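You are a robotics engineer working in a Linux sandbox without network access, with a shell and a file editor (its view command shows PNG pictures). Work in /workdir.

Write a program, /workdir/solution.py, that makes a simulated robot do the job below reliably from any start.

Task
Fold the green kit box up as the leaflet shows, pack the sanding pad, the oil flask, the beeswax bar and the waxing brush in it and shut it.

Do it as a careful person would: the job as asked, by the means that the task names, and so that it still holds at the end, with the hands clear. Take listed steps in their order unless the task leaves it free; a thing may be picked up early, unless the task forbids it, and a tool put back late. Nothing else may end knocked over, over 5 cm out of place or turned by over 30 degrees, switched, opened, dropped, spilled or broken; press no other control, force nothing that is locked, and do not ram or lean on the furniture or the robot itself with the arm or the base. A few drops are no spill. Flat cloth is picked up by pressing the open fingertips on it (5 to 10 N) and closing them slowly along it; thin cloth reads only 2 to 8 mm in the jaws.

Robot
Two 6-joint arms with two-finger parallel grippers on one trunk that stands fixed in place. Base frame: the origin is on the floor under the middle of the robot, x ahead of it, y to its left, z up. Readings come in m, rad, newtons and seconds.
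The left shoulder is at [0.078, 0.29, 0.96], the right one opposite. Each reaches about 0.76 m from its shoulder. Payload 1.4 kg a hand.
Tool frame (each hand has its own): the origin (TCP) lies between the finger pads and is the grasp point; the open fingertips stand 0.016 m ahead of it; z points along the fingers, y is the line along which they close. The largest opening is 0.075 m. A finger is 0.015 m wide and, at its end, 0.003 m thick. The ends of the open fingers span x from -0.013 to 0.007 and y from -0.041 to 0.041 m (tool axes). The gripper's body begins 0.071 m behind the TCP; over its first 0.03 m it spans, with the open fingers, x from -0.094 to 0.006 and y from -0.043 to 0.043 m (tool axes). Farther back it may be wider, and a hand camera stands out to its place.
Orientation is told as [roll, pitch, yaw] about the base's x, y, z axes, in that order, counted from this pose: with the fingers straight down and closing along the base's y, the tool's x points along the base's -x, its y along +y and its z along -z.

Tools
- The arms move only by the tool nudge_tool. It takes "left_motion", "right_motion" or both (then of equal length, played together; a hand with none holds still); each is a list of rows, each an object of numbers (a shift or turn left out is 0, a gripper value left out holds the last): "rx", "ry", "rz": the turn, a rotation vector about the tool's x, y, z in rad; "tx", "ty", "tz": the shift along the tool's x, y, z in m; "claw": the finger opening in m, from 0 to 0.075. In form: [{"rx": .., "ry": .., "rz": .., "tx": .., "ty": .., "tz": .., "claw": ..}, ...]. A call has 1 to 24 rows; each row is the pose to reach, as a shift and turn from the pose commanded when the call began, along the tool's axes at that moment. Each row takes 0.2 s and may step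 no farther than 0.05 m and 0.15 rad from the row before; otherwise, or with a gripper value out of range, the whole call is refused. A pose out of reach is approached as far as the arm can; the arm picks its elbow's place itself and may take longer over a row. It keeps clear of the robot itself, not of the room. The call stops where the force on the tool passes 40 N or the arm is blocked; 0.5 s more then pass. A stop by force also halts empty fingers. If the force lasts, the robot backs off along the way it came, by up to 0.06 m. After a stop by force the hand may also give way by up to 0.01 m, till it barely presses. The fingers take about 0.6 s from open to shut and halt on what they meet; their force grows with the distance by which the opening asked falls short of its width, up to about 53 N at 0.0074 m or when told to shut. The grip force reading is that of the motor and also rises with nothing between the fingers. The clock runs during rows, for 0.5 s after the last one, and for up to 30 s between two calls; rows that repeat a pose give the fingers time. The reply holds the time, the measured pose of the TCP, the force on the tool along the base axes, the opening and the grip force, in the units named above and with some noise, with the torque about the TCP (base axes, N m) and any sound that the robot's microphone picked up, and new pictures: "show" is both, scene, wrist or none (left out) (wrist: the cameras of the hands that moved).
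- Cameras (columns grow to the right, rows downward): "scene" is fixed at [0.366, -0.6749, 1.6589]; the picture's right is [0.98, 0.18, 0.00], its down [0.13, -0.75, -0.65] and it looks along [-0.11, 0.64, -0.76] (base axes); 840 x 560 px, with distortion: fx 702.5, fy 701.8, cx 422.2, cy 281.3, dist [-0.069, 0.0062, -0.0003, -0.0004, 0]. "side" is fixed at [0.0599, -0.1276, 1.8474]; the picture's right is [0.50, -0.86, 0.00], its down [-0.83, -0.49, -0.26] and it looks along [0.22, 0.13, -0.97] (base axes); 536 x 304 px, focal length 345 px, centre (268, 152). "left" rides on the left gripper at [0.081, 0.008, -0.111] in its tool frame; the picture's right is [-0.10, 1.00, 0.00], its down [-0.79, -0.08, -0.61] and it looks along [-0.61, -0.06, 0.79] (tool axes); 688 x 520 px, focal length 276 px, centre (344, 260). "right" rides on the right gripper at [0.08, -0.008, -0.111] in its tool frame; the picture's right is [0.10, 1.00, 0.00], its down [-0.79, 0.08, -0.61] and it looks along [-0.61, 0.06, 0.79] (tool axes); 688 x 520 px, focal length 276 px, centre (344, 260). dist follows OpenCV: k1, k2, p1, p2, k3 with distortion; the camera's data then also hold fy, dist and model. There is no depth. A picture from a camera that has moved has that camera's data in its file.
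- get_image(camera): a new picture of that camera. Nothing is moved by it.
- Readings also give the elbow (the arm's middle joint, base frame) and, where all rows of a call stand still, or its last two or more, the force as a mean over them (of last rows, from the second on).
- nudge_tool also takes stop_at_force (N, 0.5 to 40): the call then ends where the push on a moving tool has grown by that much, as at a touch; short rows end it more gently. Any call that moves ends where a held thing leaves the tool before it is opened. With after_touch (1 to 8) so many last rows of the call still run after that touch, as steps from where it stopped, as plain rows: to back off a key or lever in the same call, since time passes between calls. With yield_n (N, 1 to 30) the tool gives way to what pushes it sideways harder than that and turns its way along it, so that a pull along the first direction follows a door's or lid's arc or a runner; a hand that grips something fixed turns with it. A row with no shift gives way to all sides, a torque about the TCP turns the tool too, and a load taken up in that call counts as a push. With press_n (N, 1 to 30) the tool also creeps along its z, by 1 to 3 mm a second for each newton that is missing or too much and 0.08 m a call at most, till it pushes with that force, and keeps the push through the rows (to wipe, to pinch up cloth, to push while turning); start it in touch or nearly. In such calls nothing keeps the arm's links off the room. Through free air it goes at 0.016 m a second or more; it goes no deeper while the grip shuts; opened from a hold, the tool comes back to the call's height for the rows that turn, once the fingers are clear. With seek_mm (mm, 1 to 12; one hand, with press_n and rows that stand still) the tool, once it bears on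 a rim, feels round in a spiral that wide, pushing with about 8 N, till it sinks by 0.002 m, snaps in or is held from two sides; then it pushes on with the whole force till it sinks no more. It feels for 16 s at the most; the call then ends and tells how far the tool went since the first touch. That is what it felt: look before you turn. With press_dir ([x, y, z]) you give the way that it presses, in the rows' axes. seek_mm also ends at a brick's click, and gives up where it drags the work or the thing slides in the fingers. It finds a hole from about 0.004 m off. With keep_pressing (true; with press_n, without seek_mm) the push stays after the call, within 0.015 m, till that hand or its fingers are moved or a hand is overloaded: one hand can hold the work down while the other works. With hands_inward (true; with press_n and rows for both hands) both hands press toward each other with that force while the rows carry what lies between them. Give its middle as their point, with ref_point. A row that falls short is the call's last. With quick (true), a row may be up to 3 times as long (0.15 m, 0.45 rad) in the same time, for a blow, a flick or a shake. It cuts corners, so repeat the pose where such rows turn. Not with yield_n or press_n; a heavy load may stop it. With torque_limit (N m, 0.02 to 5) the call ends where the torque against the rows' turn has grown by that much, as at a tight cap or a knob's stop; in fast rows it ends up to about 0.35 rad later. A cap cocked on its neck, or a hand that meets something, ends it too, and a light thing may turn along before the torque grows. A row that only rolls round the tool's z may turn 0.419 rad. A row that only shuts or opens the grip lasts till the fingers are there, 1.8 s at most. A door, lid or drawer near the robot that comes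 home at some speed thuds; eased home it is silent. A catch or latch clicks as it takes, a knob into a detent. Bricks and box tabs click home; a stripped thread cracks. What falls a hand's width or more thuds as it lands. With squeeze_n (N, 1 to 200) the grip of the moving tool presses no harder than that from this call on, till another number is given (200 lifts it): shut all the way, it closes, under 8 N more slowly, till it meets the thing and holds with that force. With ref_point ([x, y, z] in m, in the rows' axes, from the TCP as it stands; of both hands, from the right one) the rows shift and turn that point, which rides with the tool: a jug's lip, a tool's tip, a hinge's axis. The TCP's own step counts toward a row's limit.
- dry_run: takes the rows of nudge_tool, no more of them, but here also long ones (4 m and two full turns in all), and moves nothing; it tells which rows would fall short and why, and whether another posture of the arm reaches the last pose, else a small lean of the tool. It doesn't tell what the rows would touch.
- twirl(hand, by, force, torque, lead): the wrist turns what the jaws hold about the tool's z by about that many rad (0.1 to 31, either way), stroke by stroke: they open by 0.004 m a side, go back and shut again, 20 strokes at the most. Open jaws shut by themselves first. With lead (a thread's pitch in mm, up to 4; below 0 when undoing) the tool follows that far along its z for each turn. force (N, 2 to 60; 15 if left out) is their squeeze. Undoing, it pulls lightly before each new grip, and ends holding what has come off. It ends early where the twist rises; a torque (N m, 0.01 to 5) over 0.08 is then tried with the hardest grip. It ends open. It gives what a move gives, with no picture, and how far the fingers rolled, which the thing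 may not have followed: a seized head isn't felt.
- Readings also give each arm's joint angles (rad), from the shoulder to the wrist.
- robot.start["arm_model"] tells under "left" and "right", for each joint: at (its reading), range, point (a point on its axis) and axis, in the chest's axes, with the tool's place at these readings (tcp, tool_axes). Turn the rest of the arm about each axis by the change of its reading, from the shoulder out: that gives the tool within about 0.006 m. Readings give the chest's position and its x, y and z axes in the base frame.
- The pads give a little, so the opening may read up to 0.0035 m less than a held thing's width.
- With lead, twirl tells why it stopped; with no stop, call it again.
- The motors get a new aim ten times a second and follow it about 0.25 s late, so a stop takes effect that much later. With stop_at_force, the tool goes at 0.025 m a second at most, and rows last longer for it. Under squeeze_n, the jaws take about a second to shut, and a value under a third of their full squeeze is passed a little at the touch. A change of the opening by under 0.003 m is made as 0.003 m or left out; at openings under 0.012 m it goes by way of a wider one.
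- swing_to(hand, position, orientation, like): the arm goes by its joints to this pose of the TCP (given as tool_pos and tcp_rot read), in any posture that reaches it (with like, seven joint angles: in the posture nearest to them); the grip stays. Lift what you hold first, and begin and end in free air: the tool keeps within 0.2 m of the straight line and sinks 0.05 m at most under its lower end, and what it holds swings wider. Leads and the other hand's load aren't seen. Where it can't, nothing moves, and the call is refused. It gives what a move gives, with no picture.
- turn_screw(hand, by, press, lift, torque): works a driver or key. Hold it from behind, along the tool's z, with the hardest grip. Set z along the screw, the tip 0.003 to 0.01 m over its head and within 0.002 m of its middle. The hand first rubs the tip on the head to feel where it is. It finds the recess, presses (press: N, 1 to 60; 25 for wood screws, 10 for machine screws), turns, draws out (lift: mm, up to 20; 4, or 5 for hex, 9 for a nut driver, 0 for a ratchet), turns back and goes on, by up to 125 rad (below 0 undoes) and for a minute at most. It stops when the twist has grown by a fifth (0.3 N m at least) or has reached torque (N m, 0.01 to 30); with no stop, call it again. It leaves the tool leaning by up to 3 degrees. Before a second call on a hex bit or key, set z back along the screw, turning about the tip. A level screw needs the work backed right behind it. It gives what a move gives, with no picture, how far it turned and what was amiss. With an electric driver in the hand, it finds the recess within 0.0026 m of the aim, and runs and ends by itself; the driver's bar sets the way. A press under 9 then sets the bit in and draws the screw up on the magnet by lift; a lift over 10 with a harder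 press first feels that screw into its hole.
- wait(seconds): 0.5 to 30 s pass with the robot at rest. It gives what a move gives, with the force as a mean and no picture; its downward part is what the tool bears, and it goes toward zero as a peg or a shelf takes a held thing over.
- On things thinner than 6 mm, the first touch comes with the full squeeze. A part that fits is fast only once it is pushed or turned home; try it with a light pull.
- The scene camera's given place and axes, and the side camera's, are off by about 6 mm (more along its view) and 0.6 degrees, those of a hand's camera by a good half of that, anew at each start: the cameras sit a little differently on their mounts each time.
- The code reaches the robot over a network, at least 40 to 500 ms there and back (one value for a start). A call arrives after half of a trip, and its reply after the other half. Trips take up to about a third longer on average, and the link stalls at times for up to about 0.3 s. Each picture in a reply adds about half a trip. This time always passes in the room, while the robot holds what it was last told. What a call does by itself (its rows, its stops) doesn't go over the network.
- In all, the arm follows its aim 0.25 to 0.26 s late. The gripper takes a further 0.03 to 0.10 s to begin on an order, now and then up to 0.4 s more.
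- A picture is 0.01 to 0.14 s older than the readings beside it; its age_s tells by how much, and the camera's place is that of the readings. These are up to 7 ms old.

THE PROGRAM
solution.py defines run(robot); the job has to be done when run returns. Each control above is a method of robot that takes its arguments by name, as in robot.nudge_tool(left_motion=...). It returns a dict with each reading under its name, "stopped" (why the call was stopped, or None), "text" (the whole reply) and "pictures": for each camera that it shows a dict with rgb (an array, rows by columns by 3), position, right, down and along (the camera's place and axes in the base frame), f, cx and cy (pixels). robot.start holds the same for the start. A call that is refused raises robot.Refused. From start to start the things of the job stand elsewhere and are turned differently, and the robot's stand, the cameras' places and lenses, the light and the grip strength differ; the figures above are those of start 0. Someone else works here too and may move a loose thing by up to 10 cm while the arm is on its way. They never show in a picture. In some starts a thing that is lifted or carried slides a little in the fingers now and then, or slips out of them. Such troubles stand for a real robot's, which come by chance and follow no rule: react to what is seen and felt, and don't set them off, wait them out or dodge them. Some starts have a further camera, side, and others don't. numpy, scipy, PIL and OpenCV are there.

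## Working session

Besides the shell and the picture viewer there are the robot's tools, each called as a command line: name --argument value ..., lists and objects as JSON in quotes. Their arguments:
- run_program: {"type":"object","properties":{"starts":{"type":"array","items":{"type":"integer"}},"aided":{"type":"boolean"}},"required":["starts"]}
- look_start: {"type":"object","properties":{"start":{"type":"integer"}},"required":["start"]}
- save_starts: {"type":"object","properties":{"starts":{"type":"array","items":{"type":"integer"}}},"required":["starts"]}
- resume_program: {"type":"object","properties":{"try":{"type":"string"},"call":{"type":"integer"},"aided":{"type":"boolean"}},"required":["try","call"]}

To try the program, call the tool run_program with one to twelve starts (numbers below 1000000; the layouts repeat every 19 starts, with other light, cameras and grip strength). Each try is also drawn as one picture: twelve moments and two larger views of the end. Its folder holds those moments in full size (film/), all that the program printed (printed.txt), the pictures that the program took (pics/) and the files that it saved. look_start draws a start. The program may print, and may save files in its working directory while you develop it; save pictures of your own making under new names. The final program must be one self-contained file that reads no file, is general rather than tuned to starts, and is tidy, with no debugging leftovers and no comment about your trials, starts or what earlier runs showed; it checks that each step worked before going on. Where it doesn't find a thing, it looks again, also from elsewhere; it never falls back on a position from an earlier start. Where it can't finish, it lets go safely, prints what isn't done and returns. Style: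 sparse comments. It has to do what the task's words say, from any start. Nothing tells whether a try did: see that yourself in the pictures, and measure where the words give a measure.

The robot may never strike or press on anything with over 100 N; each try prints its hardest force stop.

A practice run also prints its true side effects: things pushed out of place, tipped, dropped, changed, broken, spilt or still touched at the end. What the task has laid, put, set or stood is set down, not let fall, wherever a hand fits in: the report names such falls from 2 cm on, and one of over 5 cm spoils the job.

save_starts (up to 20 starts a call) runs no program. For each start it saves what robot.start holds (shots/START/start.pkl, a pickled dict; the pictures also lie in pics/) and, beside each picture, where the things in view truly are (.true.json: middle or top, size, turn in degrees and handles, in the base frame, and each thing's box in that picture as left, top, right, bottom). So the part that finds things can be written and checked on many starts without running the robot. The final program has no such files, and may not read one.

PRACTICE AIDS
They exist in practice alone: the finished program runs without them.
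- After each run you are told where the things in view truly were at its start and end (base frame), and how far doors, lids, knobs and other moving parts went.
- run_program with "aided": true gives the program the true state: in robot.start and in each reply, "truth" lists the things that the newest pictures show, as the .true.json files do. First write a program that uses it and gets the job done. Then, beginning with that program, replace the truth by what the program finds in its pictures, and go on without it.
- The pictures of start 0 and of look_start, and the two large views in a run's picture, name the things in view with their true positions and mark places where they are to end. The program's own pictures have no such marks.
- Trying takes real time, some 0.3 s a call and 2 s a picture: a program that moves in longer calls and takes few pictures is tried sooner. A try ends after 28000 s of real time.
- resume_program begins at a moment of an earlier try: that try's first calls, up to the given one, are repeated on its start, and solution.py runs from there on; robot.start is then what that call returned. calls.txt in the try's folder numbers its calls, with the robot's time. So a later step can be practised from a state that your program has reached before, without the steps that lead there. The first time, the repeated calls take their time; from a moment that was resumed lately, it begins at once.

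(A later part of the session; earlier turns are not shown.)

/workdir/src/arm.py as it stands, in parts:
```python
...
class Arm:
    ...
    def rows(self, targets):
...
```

View /workdir/tmp/a.png

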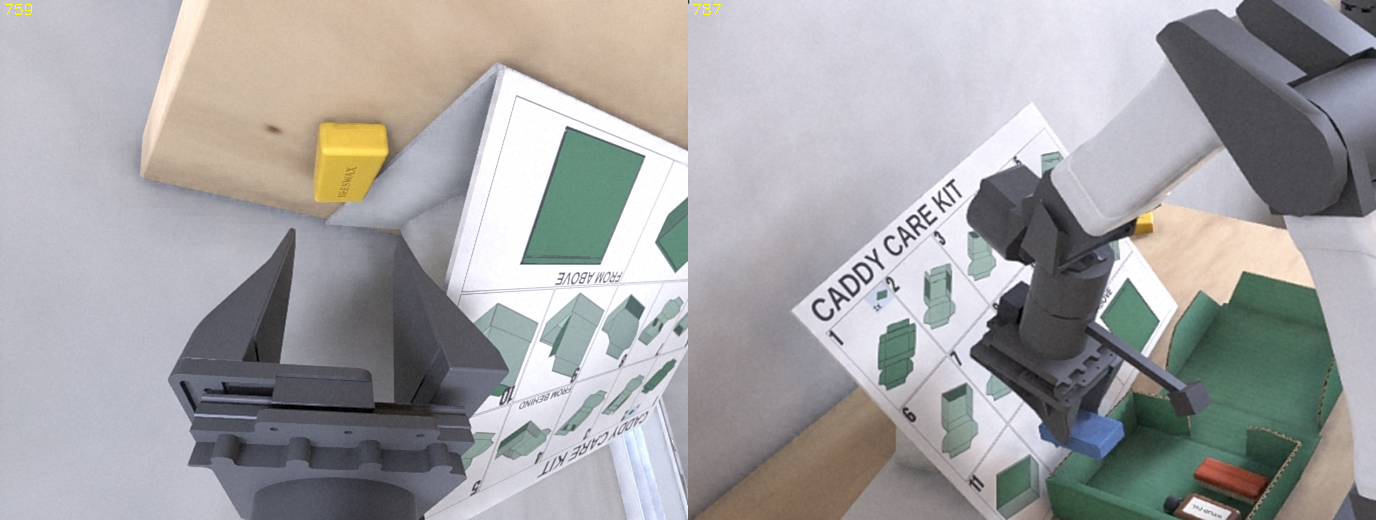

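```bash
cd /workdir && awk '/MARK packed/{f=1} f' runs/052_start94/log.txt | sed 's/fw=[0-9]* wt=[0-9]* iw=[0-9]*//; s/ls=[0-9]* //; s/rs=[0-9]* //; s/lfe=[0-9]* //; s/rfe=[0-9]* //' | cut -c1-170 | head -75
```

```text
MARK packed 729 t 1154.5  bw=13 li=3 fl=54 lw=95 lbe=83 rw=87 rbe=83 | 0.374 0.154 180
ITEMS ('pad', array([-42.,  21.,  12.])) ('flask', array([ 43., -27.,  12.])) ('bar', array([-43., -29.,  12.])) ('brush', array([39., 24., 12.]))
=> 731  bw=13 li=3 fl=54 lw=95 lbe=83 rw=87 rbe=83 | 0.374 0.154 180 || m 9 v0 pose [-3.6 -0.5] -0.5  
=> 733  bw=13 li=3 fl=54 lw=95 lbe=83 rw=87 rbe=83 | 0.374 0.154 180 || m 7 v0 pose [-3.5 -0.8] -0.5  
l fold the right back ear (0.047, 'left', 0, 0, 0, 0, 1) cost 0.0 reach 0.0 {}
  735 look left 0.91 [-0.6 -0.2 -0.2] pose [-2.8 -0.9] -0.4 
   736 l  err [-4.4  1.8 -3.1] load [0.5 0.  2. ] w 26/-1 g 0  bw=13 li=3 fl=54 lw=95 lbe=83 rw=87 rbe=83 | 0.374 0.154 180
   737 l  err [-0.1  0.1  1.2] load [-0.  -0.1  1.8] w 26/26 g 0  bw=13 li=3 fl=54 lw=95 lbe=83 rw=87 rbe=83 | 0.374 0.154 180
   738 l  err [-0.2  0.   0.4] load [ 0.  -0.   1.5] w 26/26 g 0  bw=13 li=3 fl=54 lw=95 lbe=83 rw=87 rbe=83 | 0.374 0.154 180
   740 l rbe:89 err [ 1.9 -0.4 -1.2] load [-0. -0.  1.] w 4/5 g 0  bw=13 li=3 fl=54 lw=95 lbe=83 rw=87 rbe=89 | 0.374 0.154 180
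   741 l rbe:96 err [ 2.3 -0.5 -0.2] load [-0.1 -0.1  0.5] w 4/5 g 0  bw=13 li=3 fl=54 lw=95 lbe=83 rw=87 rbe=95 | 0.374 0.154 180
   742 l rbe:99 err [ 0.5 -0.8  0.1] load [-0.1  0.1  0.9] w 4/5 g 0  bw=13 li=3 fl=54 lw=95 lbe=83 rw=87 rbe=98 | 0.374 0.154 180
   743 l rbe:102 err [0.2 1.1 0.1] load [-0.3  0.   1. ] w 4/5 g 0  bw=13 li=3 fl=54 lw=95 lbe=83 rw=87 rbe=103 | 0.374 0.154 180
=> 749  bw=13 li=3 fl=54 lw=95 lbe=83 rw=87 rbe=83 | 0.374 0.154 180 || m 6 v1 pose [-3.  -1.6] -0.5  
r shut the lid (0, 50, 0, 180, 23) cost 0.0 reach 0.0 {'arm': -25}
l tuck (0, 45, 0, 0) cost 0.1
l hold ('wall top', (0.018, 0), np.float64(74.45991574038308), 40, 0) cost 1.2
  752 look left 0.97 [ 0.9 -0.6  0.2] pose [-4.3 -1.2] -0.3 
   753 l  err [-3.  -1.3 -2.2] load [0.4 1.  1.3] w 0/-1 g 42  bw=13 li=3 fl=54 lw=95 lbe=83 rw=87 rbe=83 | 0.374 0.154 180
  756 look right 0.74 [-1.7 -0.4  1.2] pose [-0.2 -0.7] -1.2 
   757 r  err [-6.  -5.8 -3.5] load [1.2 0.6 2.8] w 0/-1 g 44  bw=14 li=3 fl=54 lw=95 lbe=83 rw=87 rbe=83 | 0.374 0.154 180
   758 r bw:21 err [ 0.   1.7 -0.3] load [ 0.9 -0.7  4. ] w 0/0 g 44  bw=21 li=5 fl=53 lw=95 lbe=83 rw=87 rbe=83 | 0.374 0.154 180
   759 r bw:28 li:6 err [-0.1  6.5  1.9] load [ 0.5 -2.7  4.9] w 0/0 g 44  bw=29 li=8 fl=53 lw=95 lbe=83 rw=87 rbe=83 | 0.374 0.154 180
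   760 r bw:36 li:7 err [-0.4  3.5 -3.2] load [ 0.2 -2.2  4.4] w 0/0 g 44  bw=35 li=9 fl=53 lw=95 lbe=83 rw=87 rbe=83 | 0.374 0.154 180
   761 r bw:43 li:8 err [-0.2  5.5 -1.7] load [ 0.7 -2.   4.9] w 0/0 g 44  bw=44 li=10 fl=53 lw=95 lbe=83 rw=87 rbe=83 | 0.374 0.154 180
   762 r bw:51 li:9 err [-0.9  4.8 -3. ] load [ 0.2 -2.6  4.9] w 0/0 g 44  bw=51 li=11 fl=53 lw=95 lbe=83 rw=87 rbe=83 | 0.374 0.154 180
   763 r bw:58 li:11 err [-1.8  3.4 -4.7] load [ 0.3 -1.9  4.6] w 16/16 g 0  bw=59 li=12 fl=53 lw=95 lbe=83 rw=87 rbe=83 | 0.374 0.154 180
   764 r bw:66 li:12 err [-0.9  2.1 -4.9] load [ 1.  -0.2  4.3] w 31/31 g 0  bw=66 li=13 fl=53 lw=95 lbe=83 rw=87 rbe=83 | 0.374 0.154 180
   765 r bw:73 li:13 err [-0.4  3.6 -3.7] load [ 1.  -0.3  4.2] w 47/46 g 0  bw=75 li=14 fl=53 lw=95 lbe=83 rw=87 rbe=83 | 0.374 0.154 180
   766 r bw:81 li:14 err [-0.3  1.2 -5.9] load [0.8 0.1 3.6] w 62/62 g 0  bw=83 li=14 fl=53 lw=95 lbe=89 rw=87 rbe=89 | 0.374 0.154 180
   767 r bw:88 li:16 err [-2.9  0.2 -7.1] load [ 0.5 -0.5  3.9] w 70/70 g 0  bw=90 li=14 fl=53 lw=95 lbe=90 rw=87 rbe=90 | 0.374 0.154 180
   768 r bw:88 li:25 err [ 1.7 -3.2 -7.7] load [0.8 2.  2.8] w 70/70 g 0  bw=90 li=21 fl=53 lw=95 lbe=90 rw=87 rbe=90 | 0.374 0.154 180
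   769 r bw:88 li:34 err [ 2.5 -3.1 -7. ] load [1.  2.6 2.5] w 70/70 g 0  bw=90 li=31 fl=53 lw=95 lbe=90 rw=87 rbe=90 | 0.374 0.154 180
   770 r bw:88 li:42 err [ 2.6 -3.4 -7.1] load [0.4 1.7 1.7] w 70/70 g 0  bw=90 li=40 fl=53 lw=95 lbe=90 rw=87 rbe=90 | 0.374 0.155 180
   771 r bw:88 li:51 err [  2.5  -4.  -10.2] load [0.3 1.  2.2] w 70/70 g 0  bw=90 li=53 fl=53 lw=95 lbe=90 rw=87 rbe=90 | 0.374 0.155 180
   772 r bw:88 li:60 err [ 2.7 -5.6 -5.2] load [0.9 2.6 1.2] w 70/70 g 0  bw=90 li=57 fl=53 lw=95 lbe=90 rw=87 rbe=90 | 0.374 0.155 180
   773 r bw:88 li:60 err [ 2.7 -5.6 -5.2] load [0.9 2.6 1.2] w 70/70 g 0  bw=90 li=57 fl=53 lw=95 lbe=90 rw=87 rbe=90 | 0.374 0.155 180
  778 look scene left 0.86 [ 2.9 -7.9  0.7] pose [-2.  -2.8] 0.1 bw:86/90 li:58/53 fl:52/48 lbe:84/90 rbe:84/90
   779 l  err [ 0.1  0.9 -1.9] load [0.7 0.3 0.7] w 0/0 g 41  bw=90 li=53 fl=48 lw=95 lbe=90 rw=87 rbe=90 | 0.375 0.163 -180
   780 l  err [ 0.4  1.6 -1.1] load [0.4 0.1 1. ] w 0/0 g 42  bw=90 li=53 fl=48 lw=95 lbe=90 rw=87 rbe=90 | 0.375 0.163 -180
   781 r li:60 err [ 3.4 -0.5 -8.8] load [-0.   0.2  1.9] w 70/70 g 0  bw=90 li=62 fl=48 lw=95 lbe=90 rw=87 rbe=90 | 0.374 0.166 -180
   781 l fl:63 err [-1.7 -0.4 -0.9] load [0.4 0.4 1.2] w 0/0 g 42  bw=90 li=62 fl=48 lw=95 lbe=90 rw=87 rbe=90 | 0.374 0.166 -180
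   782 r li:60 err [ 2.7  2.6 -5.4] load [0.3 0.  3.2] w 70/70 g 0  bw=88 li=64 fl=55 lw=95 lbe=90 rw=87 rbe=90 | 0.374 0.167 -179
   782 l fl:74 err [-2.6 -0.5 -1.2] load [ 0.5 -0.4  0.3] w 0/0 g 42  bw=88 li=64 fl=55 lw=95 lbe=90 rw=87 rbe=90 | 0.374 0.167 -179
   783 r li:60 err [ 1.8  4.3 -4.1] load [ 0.2 -0.1  3.2] w 70/70 g 0  bw=85 li=69 fl=56 lw=95 lbe=89 rw=87 rbe=89 | 0.374 0.166 -179
   783 l fl:86 err [-2.3 -0.7  0.5] load [ 0.4 -1.6 -0.7] w 0/0 g 41  bw=85 li=69 fl=56 lw=95 lbe=89 rw=87 rbe=89 | 0.374 0.166 -179
   784 r li:60 err [ 1.8  4.3 -4.1] load [0.3 0.3 3.1] w 70/70 g 0  bw=85 li=69 fl=65 lw=95 lbe=89 rw=87 rbe=89 | 0.374 0.165 -179
   784 l fl:97 err [-2.   2.4  2.2] load [ 0.9 -4.8 -2.7] w 0/0 g 41  bw=85 li=69 fl=65 lw=95 lbe=89 rw=87 rbe=89 | 0.374 0.165 -179
   785 r li:60 err [ 2.3  2.2 -5.1] load [0.5 1.5 2.2] w 70/70 g 1  bw=85 li=70 fl=73 lw=94 lbe=89 rw=87 rbe=89 | 0.375 0.164 -179
   785 l fl:109 err [-1.4  4.8  2.8] load [ 0.8 -7.4 -3.8] w 0/0 g 41  bw=85 li=70 fl=73 lw=94 lbe=89 rw=87 rbe=89 | 0.375 0.164 -179
  787 look scene left 0.45 [ 0.  -0.6 -0.3] pose [-2.  -2.8] -0.9 li:58/70 fl:109/73 lbe:84/89 rbe:84/89
   788 r li:60 fl:51 err [ 1.9  1.7 -5.9] load [ 0.5  3.2 -0.4] w 70/70 g 1  bw=85 li=70 fl=73 lw=94 lbe=89 rw=87 rbe=89 | 0.375 0.163 -179 tilt 1
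   788 l  err [-1.8  4.6  2.5] load [ 0.9 -7.2 -3.4] w 0/0 g 41  bw=85 li=70 fl=73 lw=94 lbe=89 rw=87 rbe=89 | 0.375 0.163 -179 tilt 1
   789 r li:64 fl:51 err [ 1.9 -1.  -6.5] load [ 0.4  4.1 -0.6] w 70/70 g 0  bw=85 li=73 fl=72 lw=94 lbe=89 rw=87 rbe=89 | 0.375 0.160 -179
   789 l  err [-1.2  3.   1.6] load [ 0.5 -5.9 -1.5] w 0/0 g 41  bw=85 li=73 fl=72 lw=94 lbe=89 rw=87 rbe=89 | 0.375 0.160 -179
   790 r li:67 fl:51 err [ 2.3 -1.2 -6.4] load [0.6 4.1 0.9] w 70/70 g 0  bw=86 li=76 fl=68 lw=94 lbe=89 rw=87 rbe=89 | 0.375 0.159 -179
   790 l li:63 err [-1.6  3.2  1.5] load [ 0.9 -6.1 -1.4] w 0/0 g 41  bw=86 li=76 fl=68 lw=94 lbe=89 rw=87 rbe=89 | 0.375 0.159 -179
   791 r li:71 fl:51 err [ 2.5 -1.6 -6.8] load [0.7 4.5 2. ] w 70/70 g 1  bw=86 li=80 fl=62 lw=94 lbe=89 rw=87 rbe=89 | 0.375 0.158 -179
   791 l li:67 err [-0.7  2.3  1.8] load [ 0.7 -5.6 -0.7] w 0/0 g 41  bw=86 li=80 fl=62 lw=94 lbe=89 rw=87 rbe=89 | 0.375 0.158 -179
   792 r li:75 fl:51 err [ 2.6 -1.6 -7.6] load [0.6 4.8 2.2] w 70/70 g 1  bw=87 li=83 fl=56 lw=94 lbe=89 rw=87 rbe=89 | 0.375 0.158 -179
   792 l li:71 err [-0.5  1.5  2.9] load [ 0.9 -5.7 -1. ] w 0/0 g 41  bw=87 li=83 fl=56 lw=94 lbe=89 rw=87 rbe=89 | 0.375 0.158 -179
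   793 r li:79 fl:51 err [ 2.4 -0.8 -7.6] load [0.6 5.  2.2] w 70/70 g 1  bw=88 li=86 fl=45 lw=94 lbe=89 rw=87 rbe=89 | 0.375 0.158 -179
   793 l li:75 err [-0.3 -0.8  4.8] load [ 0.6 -5.1 -1.1] w 0/0 g 42  bw=88 li=86 fl=45 lw=94 lbe=89 rw=87 rbe=89 | 0.375 0.158 -179
   794 r li:82 fl:51 err [ 1.9 -1.  -6.4] load [0.7 5.5 1.3] w 70/70 g 1  bw=87 li=89 fl=30 lw=94 lbe=89 rw=87 rbe=89 | 0.375 0.158 -179
   794 l li:78 err [-0.  -1.7  9.2] load [ 1.1 -5.2 -1.5] w 0/0 g 42  bw=87 li=89 fl=30 lw=94 lbe=89 rw=87 rbe=89 | 0.375 0.158 -179
   795 r li:86 fl:51 err [ 2.  -0.7 -3. ] load [1.1 6.6 1.1] w 70/70 g 1  bw=87 li=90 fl=22 lw=94 lbe=89 rw=87 rbe=89 | 0.375 0.158 -179
   795 l li:82 err [ 0.5 -1.6 15.7] load [ 1.5 -6.5 -3.8] w 0/0 g 42  bw=87 li=90 fl=22 lw=94 lbe=89 rw=87 rbe=89 | 0.375 0.158 -179
   797 r li:94 fl:51 err [ 3.9 -4.2  0.7] load [  0.3   1.7 -12.9] w 71/70 g 6  bw=88 li=89 fl=22 lw=93 lbe=90 rw=87 rbe=90 | 0.375 0.158 -179
  SWING left None
  SWING right None
=> 813  bw=51 li=52 fl=40 lw=93 lbe=87 rw=87 rbe=86 | 0.376 0.161 -179 || m 0 v0 pose [-3.  -3.8] -1.5 bw:57/51 li:45/52 fl:55/40 BADEST
r shut the lid (0.025, 50, 0, 180, 23) cost 0.7 reach 0.0 {}
l tuck (0, 45, 0, 270) cost 0.2
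l hold ('wall top', (0.018, 0), np.float64(74.49653328194886), 40, 0) cost 1.4
  816 look left 0.93 [ 0.4 -0.7  0.2] pose [-3.5 -3.4] -0.5 bw:56/51 li:46/52 fl:55/40
```

```bash
cd /workdir && awk '/MARK packed/{f=1} f' runs/052_start94/log.txt | sed 's/fw=[0-9]* wt=[0-9]* iw=[0-9]*//; s/ls=[0-9]* //; s/rs=[0-9]* //; s/lfe=[0-9]* //; s/rfe=[0-9]* //; s/lbe=[0-9]* //; s/rbe=[0-9]* //; s/ w [0-9]*.[-0-9]* g [0-9]*//' | cut -c1-150 | tail -n +76 | awk '!/^   [0-9]/ || /l fl:109/ || /r li:94/ || /l li:82/' | grep -v "SWING\|hold (" | head -90; python3 tmp/ps2.py 052
```

```text
  820 look right 0.00 [0.2 0.  0.1] pose [-3.5 -3.4] -0.5 bw:56/51 li:46/52 fl:55/40
  822 look scene side 1.00 pose [-4.  -1.9] -0.6 bw:56/51 li:44/52 fl:50/40
  841 look scene left 0.82 [ 0.  -0.3  0.5] pose [-3.  -2.6] -0.2 li:61/66 fl:44/40
   848 l fl:109 err [0.2 2.  0.4] load [ 0.5 -5.3 -3. ]  bw=84 li=66 fl=102 lw=93 rw=87 | 0.375 0.161 -178
  850 look scene left 0.78 [-1.  -0.7  0. ] pose [-2. -3.] -0.9 fl:109/102
=> 876  bw=86 li=76 fl=91 lw=93 rw=88 | 0.374 0.162 -177 || m 0 v0 pose [-4.  -2.5] 0.3 li:72/76 
l press the lid ('lid', (0.11, 0), -122, 38, 180) cost 0.2 reach 0.0 {}
  STOPPED stopped in row 8 (left hand): the force on the tool passed its limit at 41 N (the readings are from after the stop); the commanded pose is n
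  STOP call 878 left rows 8 q [-32.3  20.6 114.6  47.3 -38.8 -84.3] last [-30.2  30.  119.7  38.3 -31.4 -86.1]
SETBACK stopped in row 8 (left hand): the force on the tool passed its limit at 41 N (the readings are from after the stop); the commanded pose is now
=> 901  bw=86 li=76 fl=91 lw=93 rw=88 | 0.374 0.165 -177 || m 0 v0 pose [-2.5 -3. ] -0.7 wt:85/89 iw:95/90 li:72/76 
l press the lid ('lid', (0.11, 0), -142, 38, 45) cost 0.5 reach 0.0 {'box': -1}
=> 919  bw=86 li=76 fl=91 lw=93 rw=88 | 0.393 0.176 -178 || m 0 v0 pose [-3.1 -3.5] 0.3 wt:85/89 iw:95/91 li:72/76 
GOAL [365.  157.5] 0.0  bw=86 li=76 fl=91 lw=93 rw=88 | 0.393 0.176 -178
l shift the box ('right side', 0.035, 0, 1) cost 0.8 reach 0.0 {}
  TRAVEL left cost 16
  921 look left 0.00 [-0.  -1.1  0.1] pose [-3.1 -3.5] 0.3 wt:85/89 iw:95/91 li:72/76
  923 look scene side 0.92 pose [-4.8 -4.7] -0.9 wt:85/89 iw:95/91
SETBACK the left hand did not go where it was told
  938 look scene left 0.77 [ 1.  -0.7  0.1] pose [-1.6 -3.1] -0.4 wt:85/89 iw:95/91
GOAL [365.  143.9] 0.0  bw=86 li=76 fl=91 lw=93 rw=88 | 0.395 0.177 -177
l shift the box ('right side', 0.035, 0, 1) cost 0.8 reach 0.0 {}
  940 look left 0.00 [-0.4 -1.  -0.2] pose [-1.6 -3.1] -0.4 wt:85/89 iw:95/91
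  942 look scene side 0.88 pose [-3.  -3.7] -0.7 wt:85/89 iw:95/91
  951 look scene left 0.17 [ 0.1 -0.2  0.3] pose [-33.  -33.1] -3.0 wt:85/89 iw:95/91
l shut the lid (0, 62, -15, 180, 23) cost 1.3 reach 0.0 {}
SETBACK no way to tuck the flap in
=> 986  bw=86 li=76 fl=91 lw=93 rw=88 | 0.398 0.177 -177 || m 0 v0 pose [-2.8 -2.9] 0.6 wt:85/89 iw:95/91 li:72/76 
l press the lid ('lid', (0.11, 0), 124, 38, 180) cost 0.5 reach 0.0 {}
  STOPPED stopped in row 9 (left hand): the arm was blocked (hand on something outside); the commanded pose is now the measured one
  STOP call 988 left rows 9 q [ -7.1  17.1 131.8  -3.7  35.5  46.4] last [ -5.5  23.8 136.4  13.2  22.8  46.8]
SETBACK stopped in row 9 (left hand): the arm was blocked (hand on something outside); the commanded pose is now the measured one
=> 1011  bw=86 li=76 fl=91 lw=93 rw=88 | 0.397 0.178 -177 || m 0 v0 pose [-3.3 -3.9] 0.6 wt:85/89 iw:95/91 li:72/76 
l press the lid ('lid', (0.11, 0), 123, 38, 180) cost 0.5 reach 0.0 {}
  STOPPED stopped in row 3 (left hand): the force on the tool passed its limit at 40 N (the readings are from after the stop); the commanded pose is n
  STOP call 1013 left rows 9 q [ -6.4  11.3 128.   18.1  28.7  46.7] last [ -5.3  24.1 136.7  14.2  22.8  47.9]
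SETBACK stopped in row 3 (left hand): the force on the tool passed its limit at 40 N (the readings are from after the stop); the commanded pose is now
=> 1036  bw=86 li=76 fl=91 lw=93 rw=88 | 0.398 0.178 -177 || m 0 v0 pose [-2.8 -3.9] 0.6 iw:95/91 li:72/76 
l press the lid ('lid', (0.11, 0), 184, 38, 135) cost 0.5 reach 0.0 {}
  STOPPED stopped in row 4 (left hand): the force on the tool passed its limit at 40 N (the readings are from after the stop); the commanded pose is n
  STOP call 1038 left rows 10 q [-27.3   9.8 133.    8.4 -17.6  22. ] last [-26.2  23.3 141.6   2.9 -10.6  19.6]
SETBACK stopped in row 4 (left hand): the force on the tool passed its limit at 40 N (the readings are from after the stop); the commanded pose is now
=> 1061  bw=86 li=76 fl=91 lw=93 rw=88 | 0.399 0.177 -177 || m 0 v0 pose [-2.3 -2.9] -0.4 iw:95/91 li:72/76 
GOAL [365.  144.1] 0.0  bw=86 li=76 fl=91 lw=93 rw=88 | 0.399 0.177 -177
l shift the box ('right side', 0.035, 0, 1) cost 0.8 reach 0.0 {}
  TRAVEL left cost 16
  1063 look left 0.00 [-0.2 -0.7 -0.2] pose [-2.3 -2.9] -0.4 iw:95/91 li:72/76
  1065 look scene side 0.88 pose [-4.4 -4.3] -1.1 iw:95/91
  1074 look scene left 0.17 [-0.6 -0.8  0.1] pose [-36.  -33.9] -4.0 iw:95/91
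GOAL [365.  144.2] 0.0  bw=86 li=76 fl=91 lw=93 rw=88 | 0.401 0.178 -176
l shift the box ('right side', 0.035, 0, 1) cost 1.2 reach 0.0 {}
  1088 look left 0.00 [-0.6 -0.9 -0.3] pose [-3.5 -3.8] -0.7 iw:95/91
  1090 look scene side 0.92 pose [-4.4 -4.4] -1.3 iw:95/91
  1099 look scene left 0.12 [-0.1 -0.8 -0.1] pose [-38.  -33.8] -4.0 iw:95/91
r shut the lid (0, 50, 0, 180, 31) cost 1.2 reach 0.0 {}
l tuck (0, 35, 0, 315) cost 0.6
  1113 look right 0.85 [-1.5 -0.1  0.1] pose [-3.8 -4. ] 0.5 iw:95/91
  1119 look scene left 0.58 [-0.1 -0.8  0.5] pose [-3.8 -5. ] 0.5 iw:95/91
   1126 l fl:109 err [ 0.9 -7.   2.4] load [0.3 0.1 0.7]  bw=86 li=76 fl=91 lw=93 rw=88 | 0.403 0.180 -176
  1128 look scene left 0.62 [-0.5 -3.1 -0.4] pose [-4.1 -3.3] 0.0 iw:95/91 fl:109/91
=> 1154  bw=86 li=76 fl=91 lw=93 rw=88 | 0.402 0.182 -176 || m 0 v0 pose [-3.1 -3.8] -0.6 iw:95/91 li:72/76 
TROUBLE could not shut the lid
END 1154 1751.4  bw=86 li=76 fl=91 lw=93 rw=88 | 0.402 0.182 -176
76 wings  86/95 86/95  | ajar 146 -> 146 slid 1 (seen err -1) | tucked 150 fl 103 slid 1 P[2, -2] T[-1, 1] (err -1) | end 171 fl 112 slid -1 P[2, 0] T[-2, 3]
77 wings  94/94 94/94  | ajar 146 -> 145 slid 6 (seen err -2) | tucked 157 fl 71 slid 3 P[-1, -8] T[5, 0] (err 2) | end 175 fl 37 slid -1 P[-4, -3] T[4, 16]
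78 wings  76/100  
79 wings  94/90 94/90  | ajar 146 -> 146 slid 1 (seen err 0) | tucked 151 fl 100 slid 0 P[-4, -5] T[0, 0] (err 0) | end 163 fl 76 slid -6 P[-7, 7] T[-4, 35]
81 wings  94/90 94/90  | ajar 146 -> 146 slid 0 (seen err 1) | tucked 151 fl 101 slid 0 P[-2, -4] T[0, -1] (err 1) | end 171 fl 98 slid -4 P[-2, 0] T[0, 6]
83 wings  93/91 93/91  | ajar 144 -> 145 slid 0 (seen err 0) | tucked 150 fl 101 slid 0 P[1, -1] T[0, 0] (err 1) | end 162 fl 85 slid -5 P[-4, 10] T[-2, 31]
86 wings  88/90 88/90  | ajar 145 -> 146 slid 0 (seen err -1) | tucked 153 fl 103 slid 1 P[2, -5] T[2, -2] (err -2) | end 172 fl 105 slid -1 P[1, -2] T[2, 6]
88 wings  87/90 86/90  | ajar 144 -> 145 slid 0 (seen err -1) | tucked 152 fl 98 slid -4 P[-1, -4] T[-3, -2] (err 0) | end 162 fl 83 slid -9 P[-8, 9] T[-5, 34]
90 wings  89/89 89/89  | ajar 145 -> 146 slid 0 (seen err 1) | tucked 151 fl 98 slid -1 P[0, -3] T[0, 0] (err 0) | end 170 fl 100 slid -6 P[-3, 2] T[-1, 6]
92 wings  93/96 93/96  | ajar 146 -> 145 slid 2 (seen err -0) | tucked 149 fl 105 slid 2 P[0, -1] T[-1, -2] (err -0) | end 171 fl 108 slid 1 P[0, 2] T[0, 5]
93 wings    
94 wings  95/87 95/87  | ajar 147 -> 143 slid 8 (seen err -2) | tucked 155 fl 73 slid 9 P[2, -5] T[5, 3] (err -2) | end 177 fl 22 slid 3 P[-1, -3] T[-2, 16]
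```

```bash
cd /workdir && f(){ awk '/MARK packed/{f=1} f' runs/052_start$1/log.txt | sed 's/fw=[0-9]* wt=[0-9]* iw=[0-9]*//; s/ls=[0-9]* //; s/rs=[0-9]* //; s/lfe=[0-9]* //; s/rfe=[0-9]* //; s/lbe=[0-9]* //; s/rbe=[0-9]* //; s/ w [0-9]*.[-0-9]* g [0-9]*//; s/lw=[0-9]* rw=[0-9]* //; s/fl:5[0-9] err/err/' | cut -c1-130; }; f 83 | awk '/tuck \(/{print} /look scene left/{n++} n>=2' | head -24; for s in 76 77 79 81 83 86 88 90 92; do echo -n "$s: "; f $s | grep -E "^=>.* m 0 v0|shut the lid|press the lid" | sed 's/ | .*//; s/(.*//; s/=> [0-9]* *//' | tr '\n' ';'; echo; done
```

```text
l tuck (0, 45, 0, 0) cost 0.1
  817 look scene left 0.90 [ 0.3 -0.2  0.2] pose [-17.4  -0.1] -0.3 li:59/55 lbe:86/90 rbe:85/90
   818 l  err [-0.5 -1.8 -1.5] load [-0.1  1.4  1.6]  bw=90 li=55 fl=54 | 0.406 0.159 -180
   819 l  err [ 0.  -1.1 -0.3] load [-0.6  1.6  1.5]  bw=90 li=55 fl=54 | 0.406 0.159 -180
   820 r  err [ 1.5  0.3 -1.1] load [-0.5 -1.2 -1.7]  bw=90 li=57 fl=60 | 0.406 0.159 -180
   820 l fl:63 err [ 0.2  2.1 -0.2] load [-0.5  0.3  0.1]  bw=90 li=57 fl=60 | 0.406 0.159 -180
   821 r  err [ 1.5  0.3 -1.3] load [-0.4 -0.5 -0.6]  bw=90 li=57 fl=72 | 0.406 0.159 -180
   821 l fl:75 err [ 0.   2.1 -0.9] load [-0.4 -0.2 -0.2]  bw=90 li=57 fl=72 | 0.406 0.159 -180
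   822 r  err [2.  2.1 1.3] load [-0.3  0.2 -0.7]  bw=88 li=60 fl=81 | 0.406 0.159 -180
   822 l fl:86 err [-0.2  1.  -0.6] load [-0.3 -0.8 -0.3]  bw=88 li=60 fl=81 | 0.406 0.159 -180
   823 r  err [1.6 2.4 1.2] load [-0.2  1.  -1.4]  bw=88 li=60 fl=93 | 0.406 0.159 -180
   823 l fl:98 err [-0.   0.6 -1.2] load [-0.7 -1.5  0.1]  bw=88 li=60 fl=93 | 0.406 0.159 -180
   824 r  err [ 0.9  1.2 -1.3] load [-0.3  1.5 -2.3]  bw=85 li=65 fl=101 | 0.406 0.159 -180
   824 l fl:109 err [-1.   0.1  0.2] load [-0.  -2.8 -0.1]  bw=85 li=65 fl=101 | 0.406 0.159 -180
  826 look scene left 0.62 [-1.1 -0.8 -0.4] pose [-17.4   0.6] -0.9 li:59/66 fl:109/101 lbe:86/90 rbe:85/89
   827 r err [ 0.8  1.  -2.4] load [-0.7  1.3 -2.4]  bw=84 li=67 fl=98 | 0.406 0.159 -180
   827 l  err [-2.5 -0.4  0.1] load [ 0.1 -2.6  0.2]  bw=84 li=67 fl=98 | 0.406 0.159 -180
   828 r li:63 err [ 0.3 -0.  -3.2] load [-0.3  1.8 -1.3]  bw=85 li=70 fl=95 | 0.406 0.157 180
   828 l li:62 err [-2.   0.4  0.5] load [ 0.5 -3.3 -0.2]  bw=85 li=70 fl=95 | 0.406 0.157 180
   829 r li:67 err [ 0.2 -0.7 -3.8] load [-0.1  2.  -0.4]  bw=86 li=74 fl=86 | 0.406 0.156 180
   829 l li:65 err [-0.2  1.2  3.2] load [ 0.5 -4.  -0.9]  bw=86 li=74 fl=86 | 0.406 0.156 180
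   830 r li:70 err [-0.6 -2.2 -3. ] load [ 0.   2.6 -0.5]  bw=86 li=76 fl=85 | 0.405 0.155 180
   830 l li:69 err [-1.7  0.3  4.1] load [ 0.  -4.1 -1.4]  bw=86 li=76 fl=85 | 0.405 0.155 180
   831 r li:73 err [-0.4 -2.7  0.9] load [ 0.4  3.8 -1.3]  bw=86 li=76 fl=85 | 0.405 0.155 180
76: r shut the lid ;bw=88 li=95 fl=85;
77: r shut the lid ;bw=51 li=52 fl=44;r shut the lid ;bw=51 li=53 fl=47;r shut the lid ;bw=52 li=53 fl=47;r shut the lid ;bw=88 li=95 fl=85;
79: r shut the lid ;bw=51 li=50 fl=48;r shut the lid ;bw=88 li=95 fl=85;
81: r shut the lid ;bw=88 li=95 fl=85;
83: r shut the lid ;bw=51 li=50 fl=45;l shut the lid ;bw=51 li=50 fl=45;r shut the lid ;bw=88 li=95 fl=85;
86: r shut the lid ;bw=88 li=95 fl=85;
88: r shut the lid ;bw=51 li=50 fl=44;r shut the lid ;bw=88 li=95 fl=85;
90: r shut the lid ;bw=88 li=95 fl=85;
92: r shut the lid ;bw=88 li=94 fl=85;
```

```bash
cd /workdir && awk '/MARK frontears/{f=1} f' runs/052_start93/log.txt | sed 's/lbe=[-0-9]* //; s/rbe=[-0-9]* //; s/ w \([0-9]*.[-0-9]*\) g [0-9]*/ \1/; s/np.float64//g' | cut -c1-170 | head -60; grep -n "def roll_front" -B3 -A95 src/fold.py
```

```text
MARK frontears 284 t 490.2 iw=17 ls=80 lfe=84 rs=84 rfe=82 | 0.424 0.065 0
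  288 look left 0.81 [ 0.6  1.3 -0.3] pose [-8.  -3.6] -0.0 wt:4/-0 iw:12/17
   289 l  err [11.5  0.7 -8.8] load [-0.7 -0.9  1.4] 0/-1 iw=17 ls=80 lfe=84 rs=84 rfe=82 | 0.424 0.065 0
   holder left tip err [-9.7 -0.4 -3.8] load [ -0.1   0.9 -16.1] F [-2.4  1.9 21.7]
r fold the front wall (((-0.04), -15, 0, 180, 28, 19), ('base', (0, -0.03), 130, 38, 270)) cost 3.1 reach 0.2 {'box': -2, 'items': -5}
  292 look right 0.95 [ 1.4 -0.4 -0.1] pose [-7.7 -3.7] -0.0 wt:4/-0 iw:12/17
   293 r  err [ 1.2 -0.8 -0.5] load [-0.1 -0.  -0.3] 0/-1 iw=17 ls=80 lfe=84 rs=84 rfe=82 | 0.425 0.065 0
   294 r  err [-2.2 -0.9  1.2] load [ 0.1 -0.  -0.3] 0/-1 iw=17 ls=80 lfe=84 rs=84 rfe=82 | 0.425 0.065 0
   295 r  err [-1.7  0.7  0.1] load [0.4 0.4 0.6] 0/-1 iw=17 ls=80 lfe=84 rs=84 rfe=82 | 0.425 0.065 0
   296 r  err [ 4.4  0.3 -0.6] load [-0.1  0.8  1.4] 0/-1 iw=17 ls=80 lfe=84 rs=84 rfe=82 | 0.425 0.065 0
   297 r  err [3.9 2.9 1. ] load [-0.4 -6.5 -0.7] 0/0 iw=19 ls=80 lfe=84 rs=84 rfe=82 | 0.425 0.065 0
   298 r fw:3 wt:7 iw:15 err [4.  0.5 0.3] load [-1.2 -6.7 -0.8] 0/0 wt=4 iw=27 ls=80 lfe=84 rs=84 rfe=82 | 0.425 0.065 0
   299 r fw:5 wt:10 iw:18 err [ 3.7 -3.7 -0.7] load [-1.7 -5.4  1.3] 0/0 wt=7 iw=34 ls=80 lfe=84 rs=84 rfe=82 | 0.425 0.065 0
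   300 r fw:8 wt:13 iw:21 err [ 3.4 -4.8 -0.2] load [-2.3 -4.8  0.2] 0/0 fw=4 wt=10 iw=38 ls=80 lfe=84 rs=84 rfe=82 | 0.425 0.065 0
   301 r fw:10 wt:17 iw:25 err [ 3.2 -6.6  1.7] load [-2.8 -3.9 -1.1] 0/0 fw=8 wt=12 iw=42 ls=80 lfe=84 rs=84 rfe=82 | 0.426 0.065 0
   302 r fw:9 wt:20 iw:31 err [ 2.9 -4.   1.5] load [-2.9 -3.3 -1.7] 0/0 fw=10 wt=12 iw=44 ls=80 lfe=84 rs=84 rfe=82 | 0.426 0.065 0
   303 r fw:9 wt:24 iw:36 err [ 3.1  5.1 -2.3] load [-3.2 -2.9 -1.3] 0/0 fw=10 wt=12 iw=44 ls=80 lfe=84 rs=84 rfe=82 | 0.426 0.065 0
   304 r fw:9 wt:24 iw:36 err [ 2.9  3.8 -2. ] load [-3.5 -3.4 -1.4] 0/0 fw=10 wt=12 iw=44 ls=80 lfe=84 rs=84 rfe=82 | 0.426 0.065 0
   305 r fw:9 wt:24 iw:36 err [ 2.1  1.3 -0. ] load [-3.9 -3.9 -1.5] 0/0 fw=10 wt=12 iw=46 ls=80 lfe=84 rs=84 rfe=82 | 0.426 0.065 0
   306 r fw:10 wt:27 iw:41 err [2.  1.1 0.7] load [-3.7 -3.5 -1.1] 0/0 fw=12 wt=13 iw=52 ls=80 lfe=84 rs=84 rfe=82 | 0.426 0.065 0
   307 r fw:20 wt:27 iw:40 err [ 0.3  2.2 -1.5] load [-3.5 -3.1 -0.3] 0/0 fw=16 wt=13 iw=58 ls=80 lfe=84 rs=84 rfe=82 | 0.426 0.065 0
   308 r fw:29 wt:26 iw:40 err [-2.2  0.1  0.9] load [-3.7 -3.2 -1.6] 0/0 fw=23 wt=13 iw=62 ls=80 lfe=84 rs=84 rfe=82 | 0.426 0.065 0
   309 r fw:38 wt:26 iw:40 err [-8.2 -3.  -3.6] load [-2.  -2.6  0.7] 0/0 fw=27 wt=13 iw=73 ls=80 lfe=84 rs=84 rfe=82 | 0.426 0.065 0
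   310 r fw:46 wt:26 iw:40 err [-7.2  4.1 -5. ] load [-0.8 -2.6  0.8] 12/12 fw=32 wt=12 iw=72 ls=80 lfe=84 rs=84 rfe=82 | 0.426 0.065 0
   311 r fw:46 wt:26 iw:40 err [-3.7 -2.4  2.2] load [-0.7 -1.9 -1.6] 12/12 fw=10 iw=36 ls=80 lfe=84 rs=84 rfe=82 | 0.426 0.065 0
   312 r fw:55 wt:26 iw:40 err [-2.8 -7.2  0.3] load [-0.2 -0.  -0.6] 27/27 fw=10 iw=36 ls=80 lfe=84 rs=84 rfe=82 | 0.426 0.065 0
   313 r fw:64 wt:26 iw:40 err [ 0.3  4.7 -4.6] load [-0.1 -0.2 -0.5] 41/41 fw=10 iw=36 ls=80 lfe=84 rs=84 rfe=82 | 0.426 0.065 0
   314 r fw:73 wt:26 iw:40 err [ 0.8  5.3 -4.8] load [0.  0.1 0.3] 56/56 fw=10 iw=36 ls=80 lfe=84 rs=84 rfe=82 | 0.426 0.065 0
   315 r fw:81 wt:26 iw:40 err [ 1.3  4.4 -1.7] load [-0.   1.1  0.9] 48/48 fw=10 iw=36 ls=80 lfe=84 rs=84 rfe=82 | 0.426 0.065 0
   316 r fw:81 wt:26 iw:40 err [-2.4 -0.  -1.1] load [0.1 1.1 0.6] 48/48 fw=10 iw=36 ls=80 lfe=84 rs=84 rfe=82 | 0.426 0.065 0
   317 r fw:86 wt:27 iw:43 err [-0.8  3.2 -0.2] load [0.  0.6 0.3] 51/51 fw=10 iw=36 ls=79 lfe=84 rs=84 rfe=82 | 0.426 0.065 0
   318 r fw:86 wt:28 iw:51 err [ 0.1  4.5 -5.1] load [0.  0.5 0. ] 54/53 fw=10 iw=36 ls=79 lfe=84 rs=84 rfe=82 | 0.426 0.065 0
   319 r fw:87 wt:29 iw:58 err [ 4.   5.  -5.1] load [-0.2  0.7  0.8] 54/54 fw=10 iw=36 ls=79 lfe=84 rs=84 rfe=82 | 0.426 0.065 0
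   320 r fw:87 wt:30 iw:66 err [ 3.2  4.9 -6.6] load [-0.3  0.9  1. ] 54/53 fw=10 iw=36 ls=79 lfe=84 rs=84 rfe=82 | 0.426 0.065 0
   321 r fw:87 wt:32 iw:73 err [ 0.6  4.4 -5.1] load [-0.1  0.7  0.1] 50/50 fw=10 iw=36 ls=79 lfe=84 rs=84 rfe=82 | 0.426 0.065 0
   322 r fw:87 wt:35 iw:78 err [ 0.9  1.6 -2.5] load [-0.1  0.9  0.3] 45/45 fw=10 iw=36 ls=79 lfe=84 rs=84 rfe=82 | 0.426 0.065 0
   323 r fw:88 wt:38 iw:83 err [ 2.3  2.9 -4.1] load [-0.4  0.3 -0.2] 42/42 fw=10 iw=36 ls=79 lfe=84 rs=84 rfe=82 | 0.426 0.065 0
   324 r fw:88 wt:41 iw:89 err [ 1.   1.6 -3.6] load [-0.2  0.3 -0.2] 38/38 fw=10 iw=36 ls=79 lfe=85 rs=84 rfe=82 | 0.426 0.065 0
   325 r fw:88 wt:44 iw:94 err [ 1.3  1.3 -4.6] load [-0.3  0.1  0. ] 34/34 fw=10 iw=36 ls=79 lfe=86 rs=84 rfe=82 | 0.426 0.065 0
   326 r fw:88 wt:52 iw:94 err [ 2.4  1.2 -4.9] load [-0.3  0.1  0.2] 30/30 fw=10 iw=36 ls=79 lfe=86 rs=84 rfe=82 | 0.426 0.065 0
   327 r fw:89 wt:62 iw:93 err [-0.7 -3.4  1.1] load [-0.2  0.3  0.3] 26/26 fw=10 iw=36 ls=79 lfe=90 rs=84 rfe=82 | 0.426 0.065 0
   328 r fw:89 wt:71 iw:92 err [-2.1 -6.   5.6] load [-0.2  0.2  0.2] 23/23 fw=10 iw=36 ls=79 lfe=91 rs=84 rfe=82 | 0.426 0.065 0
   329 r fw:89 wt:71 iw:92 err [ 1.1 -1.5  1.4] load [-0.6  0.1  0.1] 23/23 fw=10 iw=36 ls=79 lfe=87 rs=84 rfe=82 | 0.426 0.065 0
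   330 r fw:90 wt:81 iw:91 err [-1.6 -3.1  2.7] load [-0.5  0.1 -0.3] 19/19 fw=10 iw=36 ls=79 lfe=88 rs=84 rfe=82 | 0.426 0.065 0
   331 r fw:90 wt:81 iw:91 err [ 0.7  0.5 -0.1] load [-0.5  0.2 -0.1] 19/19 fw=10 iw=36 ls=79 lfe=85 rs=84 rfe=82 | 0.426 0.065 0
   332 r fw:90 wt:90 iw:90 err [-1.4 -0.3  1.6] load [-0.3  0.3 -0.2] 16/16 fw=10 iw=36 ls=79 lfe=86 rs=84 rfe=82 | 0.426 0.065 0
   333 r fw:90 wt:90 iw:90 err [-1.9 -7.7  9.6] load [-0.6  0.9 -1.2] 3/16 fw=10 iw=36 ls=79 lfe=97 rs=84 rfe=82 | 0.426 0.065 0 tilt 1
MARK rolled 333 t 566.5 fw=10 iw=36 ls=79 lfe=97 rs=84 rfe=82 | 0.426 0.065 0 tilt 1
SETBACK the front wall has not come between the jaws
  SWING right None
  SWING left None
=> 345 fw=10 iw=36 ls=77 lfe=84 rs=84 rfe=82 | 0.426 0.065 0 || m 6 v1 pose [-9.2 -2.8] 0.1 wt:9/-0 iw:28/36 
  347 look left 0.85 [ 1.3 -0.1 -0.2] pose [-7.7 -3.6] 0.0 wt:9/-0 iw:29/36
   348 l  err [-0.6  0.9  0.3] load [-0.2 -0.4  0. ] 0/-1 fw=10 iw=36 ls=77 lfe=84 rs=84 rfe=82 | 0.426 0.065 0
   holder left tip err [-2.8  2.6 -3.7] load [ -0.4   0.6 -15.5] F [-2.3  1.8 19.8]
r fold the front wall (((-0.055), -15, 0, 180, 28, 19), ('base', (0, -0.03), 130, 38, 270)) cost 1.9 reach 0.3 {'box': -3}
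  351 look right 0.98 [-0.1 -0.7 -0.2] pose [-7.6 -4.2] -0.1 wt:9/-0 iw:29/36
   352 r  err [ 0.5  0.5 -1. ] load [ 0.3  0.  -0.3] 0/-1 fw=10 iw=36 ls=77 lfe=84 rs=84 rfe=82 | 0.426 0.065 0
   353 r  err [ 1.1  1.3 -0.2] load [-0.2 -0.2 -0.7] 0/-1 fw=10 iw=36 ls=77 lfe=84 rs=84 rfe=82 | 0.426 0.065 0
   354 r  err [ 1.4  0.  -0.5] load [-0.4  0.1  0.3] 0/-1 fw=10 iw=36 ls=77 lfe=84 rs=84 rfe=82 | 0.426 0.065 0
298-    return Step(T, claw, -down * EZ - 2 * H[:3, 0], HEEL, box.folded(dict.fromkeys(FRONT, 0)))
299-
300-
301:def roll_front(rig, holds):
302-    """Bends the inner wall into a hook, pushes the front wall up by it, and rolls it over the ears."""
303-    box, rig.clicks = rig.box, 0
304-    H = box.crease('front wall')
305-    wall, hook = box.angles['front wall'], box.angles['wall top'] + box.angles['inner wall']
306-    rest = wall + hook
307-    first = min(0.012, apply(box.frames['inner wall'], (0.052, 0, -CARD / 2))[2] - TABLE - 0.001)
308-    # the front wall's angle, the wall top's and the inner wall's, and the share of their strength that wall and hook resist with
309-    path = np.array([(wall, box.angles['wall top'], box.angles['inner wall'], 0, 0)] + [row for row in (
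310-        (10, 16, 24, 0.9, 0.9), (8, 27, 41, 0.7, 1), (25, 26.5, 39.5, 1, 0.95), (86, 26.5, 39.5, 1, 0.85),
311-        (87, 30, 70, 0.9, 1.2), (88, 45, 95, 0.9, 1.3), (90, 90, 90, 0.9, 1)) if sum(row[:3]) > rest + 10 and row[0] > wall - 5])
312-
313-    def state(total):
314-        row = [np.interp(total, path[:, :3].sum(1), column) for column in path.T]
315-        return rig.box.folded(dict(zip(FRONT, row))), np.array(row[3:])
316-
317-    def push(option, total, back=0.0):
318-        along, tilt, lean, roll, steep, _ = option
319-        now, shares = state(total)
320-        R = hand_axes(H, np.interp(total, (40, 70, 90, 145, 185, 225, 270), (tilt, 0, 0, -steep, -steep, -8, 8)), lean, roll)
321-        side = np.sign(-R[:, 1] @ H[:3, 0])
322-        T, (out, _) = against(now, 'inner wall', R, along, np.interp(total, (40, 75), (first, 0.012)), side, back, flank=total < 90)
323-        claw = np.interp(total, (105, 140), (0, 0.058))
324-        if total > 145:
325-            claw = min(0.058, trailing_gap(now, T, side) + np.interp(total, (175, 200), (0.005, 0)))
326-        touch = apply(now.frames['inner wall'], (out, along, 0))
327-        levers = np.array([np.cross(-H[:3, 1], touch - apply(now.frames[name], (x, along, 0))) for name, x in (('front wall', 0), ('wall top', 0.0035))])
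328-        force = np.linalg.lstsq(np.vstack([levers, 0.004 * np.eye(3)]), np.r_[shares * CREASE * 0.18, 0, 0, 0], rcond=None)[0]
329-        force = force * np.interp(total, (200, 250), (1, 0)) - np.interp(total, (200, 235, 270), (0, 5, 3)) * EZ
330-        force -= now.frames['front wall'][:3, 0] * max(0, np.interp(total, (60, 90), (6.5, 0)) + force @ now.frames['front wall'][:3, 0]) * (total < 90)
331-        return Step(T @ frame(p=(0, -side * claw / 2, 0)), claw, force * (back <= 0), (0, side * claw / 2, TIP_Z), now)
332-
333-    def trailing_gap(now, T, side):
334-        F = now.frames['front wall']
335-        p = (apply(T, finger_points(0, -side)) - F[:3, 3]) @ F[:3, :3]
336-        way = -side * T[:3, 1] @ F[:3, :3]
337-        gap = (p[:, 2] + CARD / 2) / -way[2]
338-        reach = p[:, 0] + gap * way[0]
339-        return max(0.0, gap[reach < max(0.0545, reach.min() + 0.001)].max())
340-
341-    def steps_of(option):
342-        rolling = [push(option, rest, 0.015)] + [push(option, total) for total in (80, 144, 180, 220, 266) if total > rest]
343-        return rolling + [astride(rig, (option[-1], option[3]), 0.01, 0.012, 20)]
344-
345-    options = [(((0.055 - along) / 0.02) ** 2 + ((tilt + 15) / 12) ** 2 + (lean / 18) ** 2 + ((28 - steep) / 8) ** 2 + (22 - heel) / 2,
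346-                (along * np.cos(rad(roll)), tilt, lean, roll, steep, heel))
347-               for along, tilt, lean, roll, steep, heel in product((0.055, 0.04, 0.025), (-15, -5, 5, 15), (0, 12, -12, 24, -24), (0, 180), (28, 20), (22, 19))]
348-    hand, option = assign(rig, 'fold the front wall', options, steps_of, holds)
349-    approach(rig, hand, lambda: shifted(push(option, rest, 0.015).T, 0.008 * EZ), push(option, rest).claw)
350-    rig.follow(hand, [Step(push(option, rest, back).T) for back in (0.014, 0.012, 0.006)], limit=3)
351-    totals = np.linspace(270, rest, int((270 - rest) / 9) + 2)[::-1]
352-    rig.follow(hand, [push(option, total) for total in totals], limit=6, patience=2)
353-    rig.send({hand: [Step(push(option, 270).T, 0.0)]}, rest=4, squeeze_n=40)
354-    rig.trace(hand, push(option, 270))
355-    rig.mark('rolled')
356-    if not 0.005 < rig.arms[hand].width < 0.02:
357-        raise Setback('the front wall has not come between the jaws')
358-    seat_tabs(rig, hand, (option[-1], option[3]))
359-
360-
361-def seat_tabs(rig, hand, option):
362-    """Presses the wall's top down with the heel of the hand while the jaws pinch the tabs into their slots."""
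363-    arm = rig.arms[hand]
364-
365-    def pressing(claw, down, rise=0.0):
366-        return astride(rig, option, apply(inv(rig.box.crease('front wall')), tip_of(arm.pose))[2] + rise, claw, down)
367-
368-    rig.ease(hand, [Step(arm.pose, 0.022)], rows=3, squeeze_n=200)
369-    rig.send({hand: [Step(T) for T in line(arm.goal, astride(rig, option, 0.02, 0).T, 0.01, 0.06)]}, rest=1)
370-    rig.follow(hand, [astride(rig, option, 0.018, 0.016), astride(rig, option, 0.016, 0.012)], limit=4)
371-    for downs in ((6, 13, 19, 24), (18, 27), (18, 30)):
372-        for down in downs:
373-            rig.send({hand: [pressing(0.012, down)]}, rest=1)
374-            rig.trace(hand, pressing(0.012, down))
375-        rig.send({hand: [pressing(0.0, down)]}, rest=2)
376-        rig.trace(hand, pressing(0.0, 24))
377-        rig.send({hand: [pressing(0.016, down)]}, rest=2)
378-        rig.trace(hand, pressing(0.016, 24))
379-        if rig.clicks > 1:
380-            break
381-    rig.ease(hand, [pressing(0.03, down) for down in (24, 16, 8, 0)] + [pressing(0.03, 0, 0.01)])
382-    rig.sight.expect(LOCKED, 1 if rig.clicks > 1 else 4)
383-    rig.withdraw(hand, 0.05)
384-
385-
386-def raise_back(rig, holds):
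387-    """Takes the flap between the jaws, stands the back wall up by it, and lays the lid back again."""
388-    rest = rig.box.angles['flap']
389-
390-    def held(option, angle, claw=0.006, pull=0.0):
391-        along, steep, first, last, end, flip = option
392-        now = rig.box.folded({'back wall': angle, 'lid': np.interp(angle, (0, 20), (0, 4)), 'flap': np.interp(angle, (0, 10, 30, 90), (steep, steep - 8, 25, end))})
393-        F = now.frames['flap']
394-        R = tool(F[:3, :3] @ turn(EZ, np.interp(angle, (20, 85), (first, last))) @ -EX, y=flip * F[:3, 2])
395-        return Step(at_point(R, apply(F, (0.024, along, 0)), (0.002, 0, TIP_Z)), claw, pull * now.frames['lid'][:3, 0], box=now)
396-
```

```bash
cd /workdir && cat > tmp/rf.py <<'E'
import re,glob,sys
for d in sorted(sum([glob.glob(f'/workdir/runs/{r}*') for r in sys.argv[1:]],[])):
    on=False; rows=[]
    for l in open(d+'/log.txt'):
        if 'fold the front wall (' in l: on=True; rows=[]; opt=l[0]+' '+re.search(r'\(\(\(?(.*?)\), \(',l.replace('np.float64','').replace('(-0.','-0.').replace('((-0','(( -0'))[0].replace('(','').replace(')','').replace(' ','')
        elif on and re.match(r'   \d',l):
            m=re.search(r' fw:(\d+)',l); t=l.split(' g ')[1]
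            v=[int((re.search(r'\b'+k+r'=(-?\d+)',t) or [0,0])[1]) for k in ('fw','wt','iw')]
            e=re.search(r'err \[(.*?)\]',l)[1].split()
            if m: rows.append((int(m[1]),v,[round(float(x)) for x in e]))
        elif on and (l.startswith('MARK') or 'SETBACK' in l):
            on=False
            def at(a):
                c=[r for r in rows if r[0]>=a]
                return '%2d:%2d/%2d/%2d'%(c[0][0],*c[0][1])+'(%3d,%3d)'%tuple(c[0][2][1:]) if c else '-'
            print(d[-11:].replace('_start',' '),opt[:26].ljust(26),*[at(a) for a in (18,35,52,70)],'end',rows[-1][1] if rows else '')
E
python3 tmp/rf.py 052 051_start74 051_start5
```

```text
051 57 l 0.055,-15,0,0,28,22,     27:26/12/54(  0,  0) 35:37/12/53( -2,  0) 53:52/11/52(  4,  0) 71:73/11/54(  0, -1) end [91, 57, 122]Traceback (most recent call last):
  File "/workdir/tmp/rf.py", line 5, in <module>
    if 'fold the front wall (' in l: on=True; rows=[]; opt=l[0]+' '+re.search(r'\(\(\(?(.*?)\), \(',l.replace('np.float64','').replace('(-0.','-0.').replace('((-0','(( -0'))[0].replace('(','').replace(')','').replace(' ','')
                                                                    ~~~~~~~~~~~~~~~~~~~~~~~~~~~~~~~~~~~~~~~~~~~~~~~~~~~~~~~~~~~~~~~~~~~~~~~~~~~~~~~~~~~~~~~~~~~~~~~~~~~~~~~~~^^^
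TypeError: 'NoneType' object is not subscriptable
```

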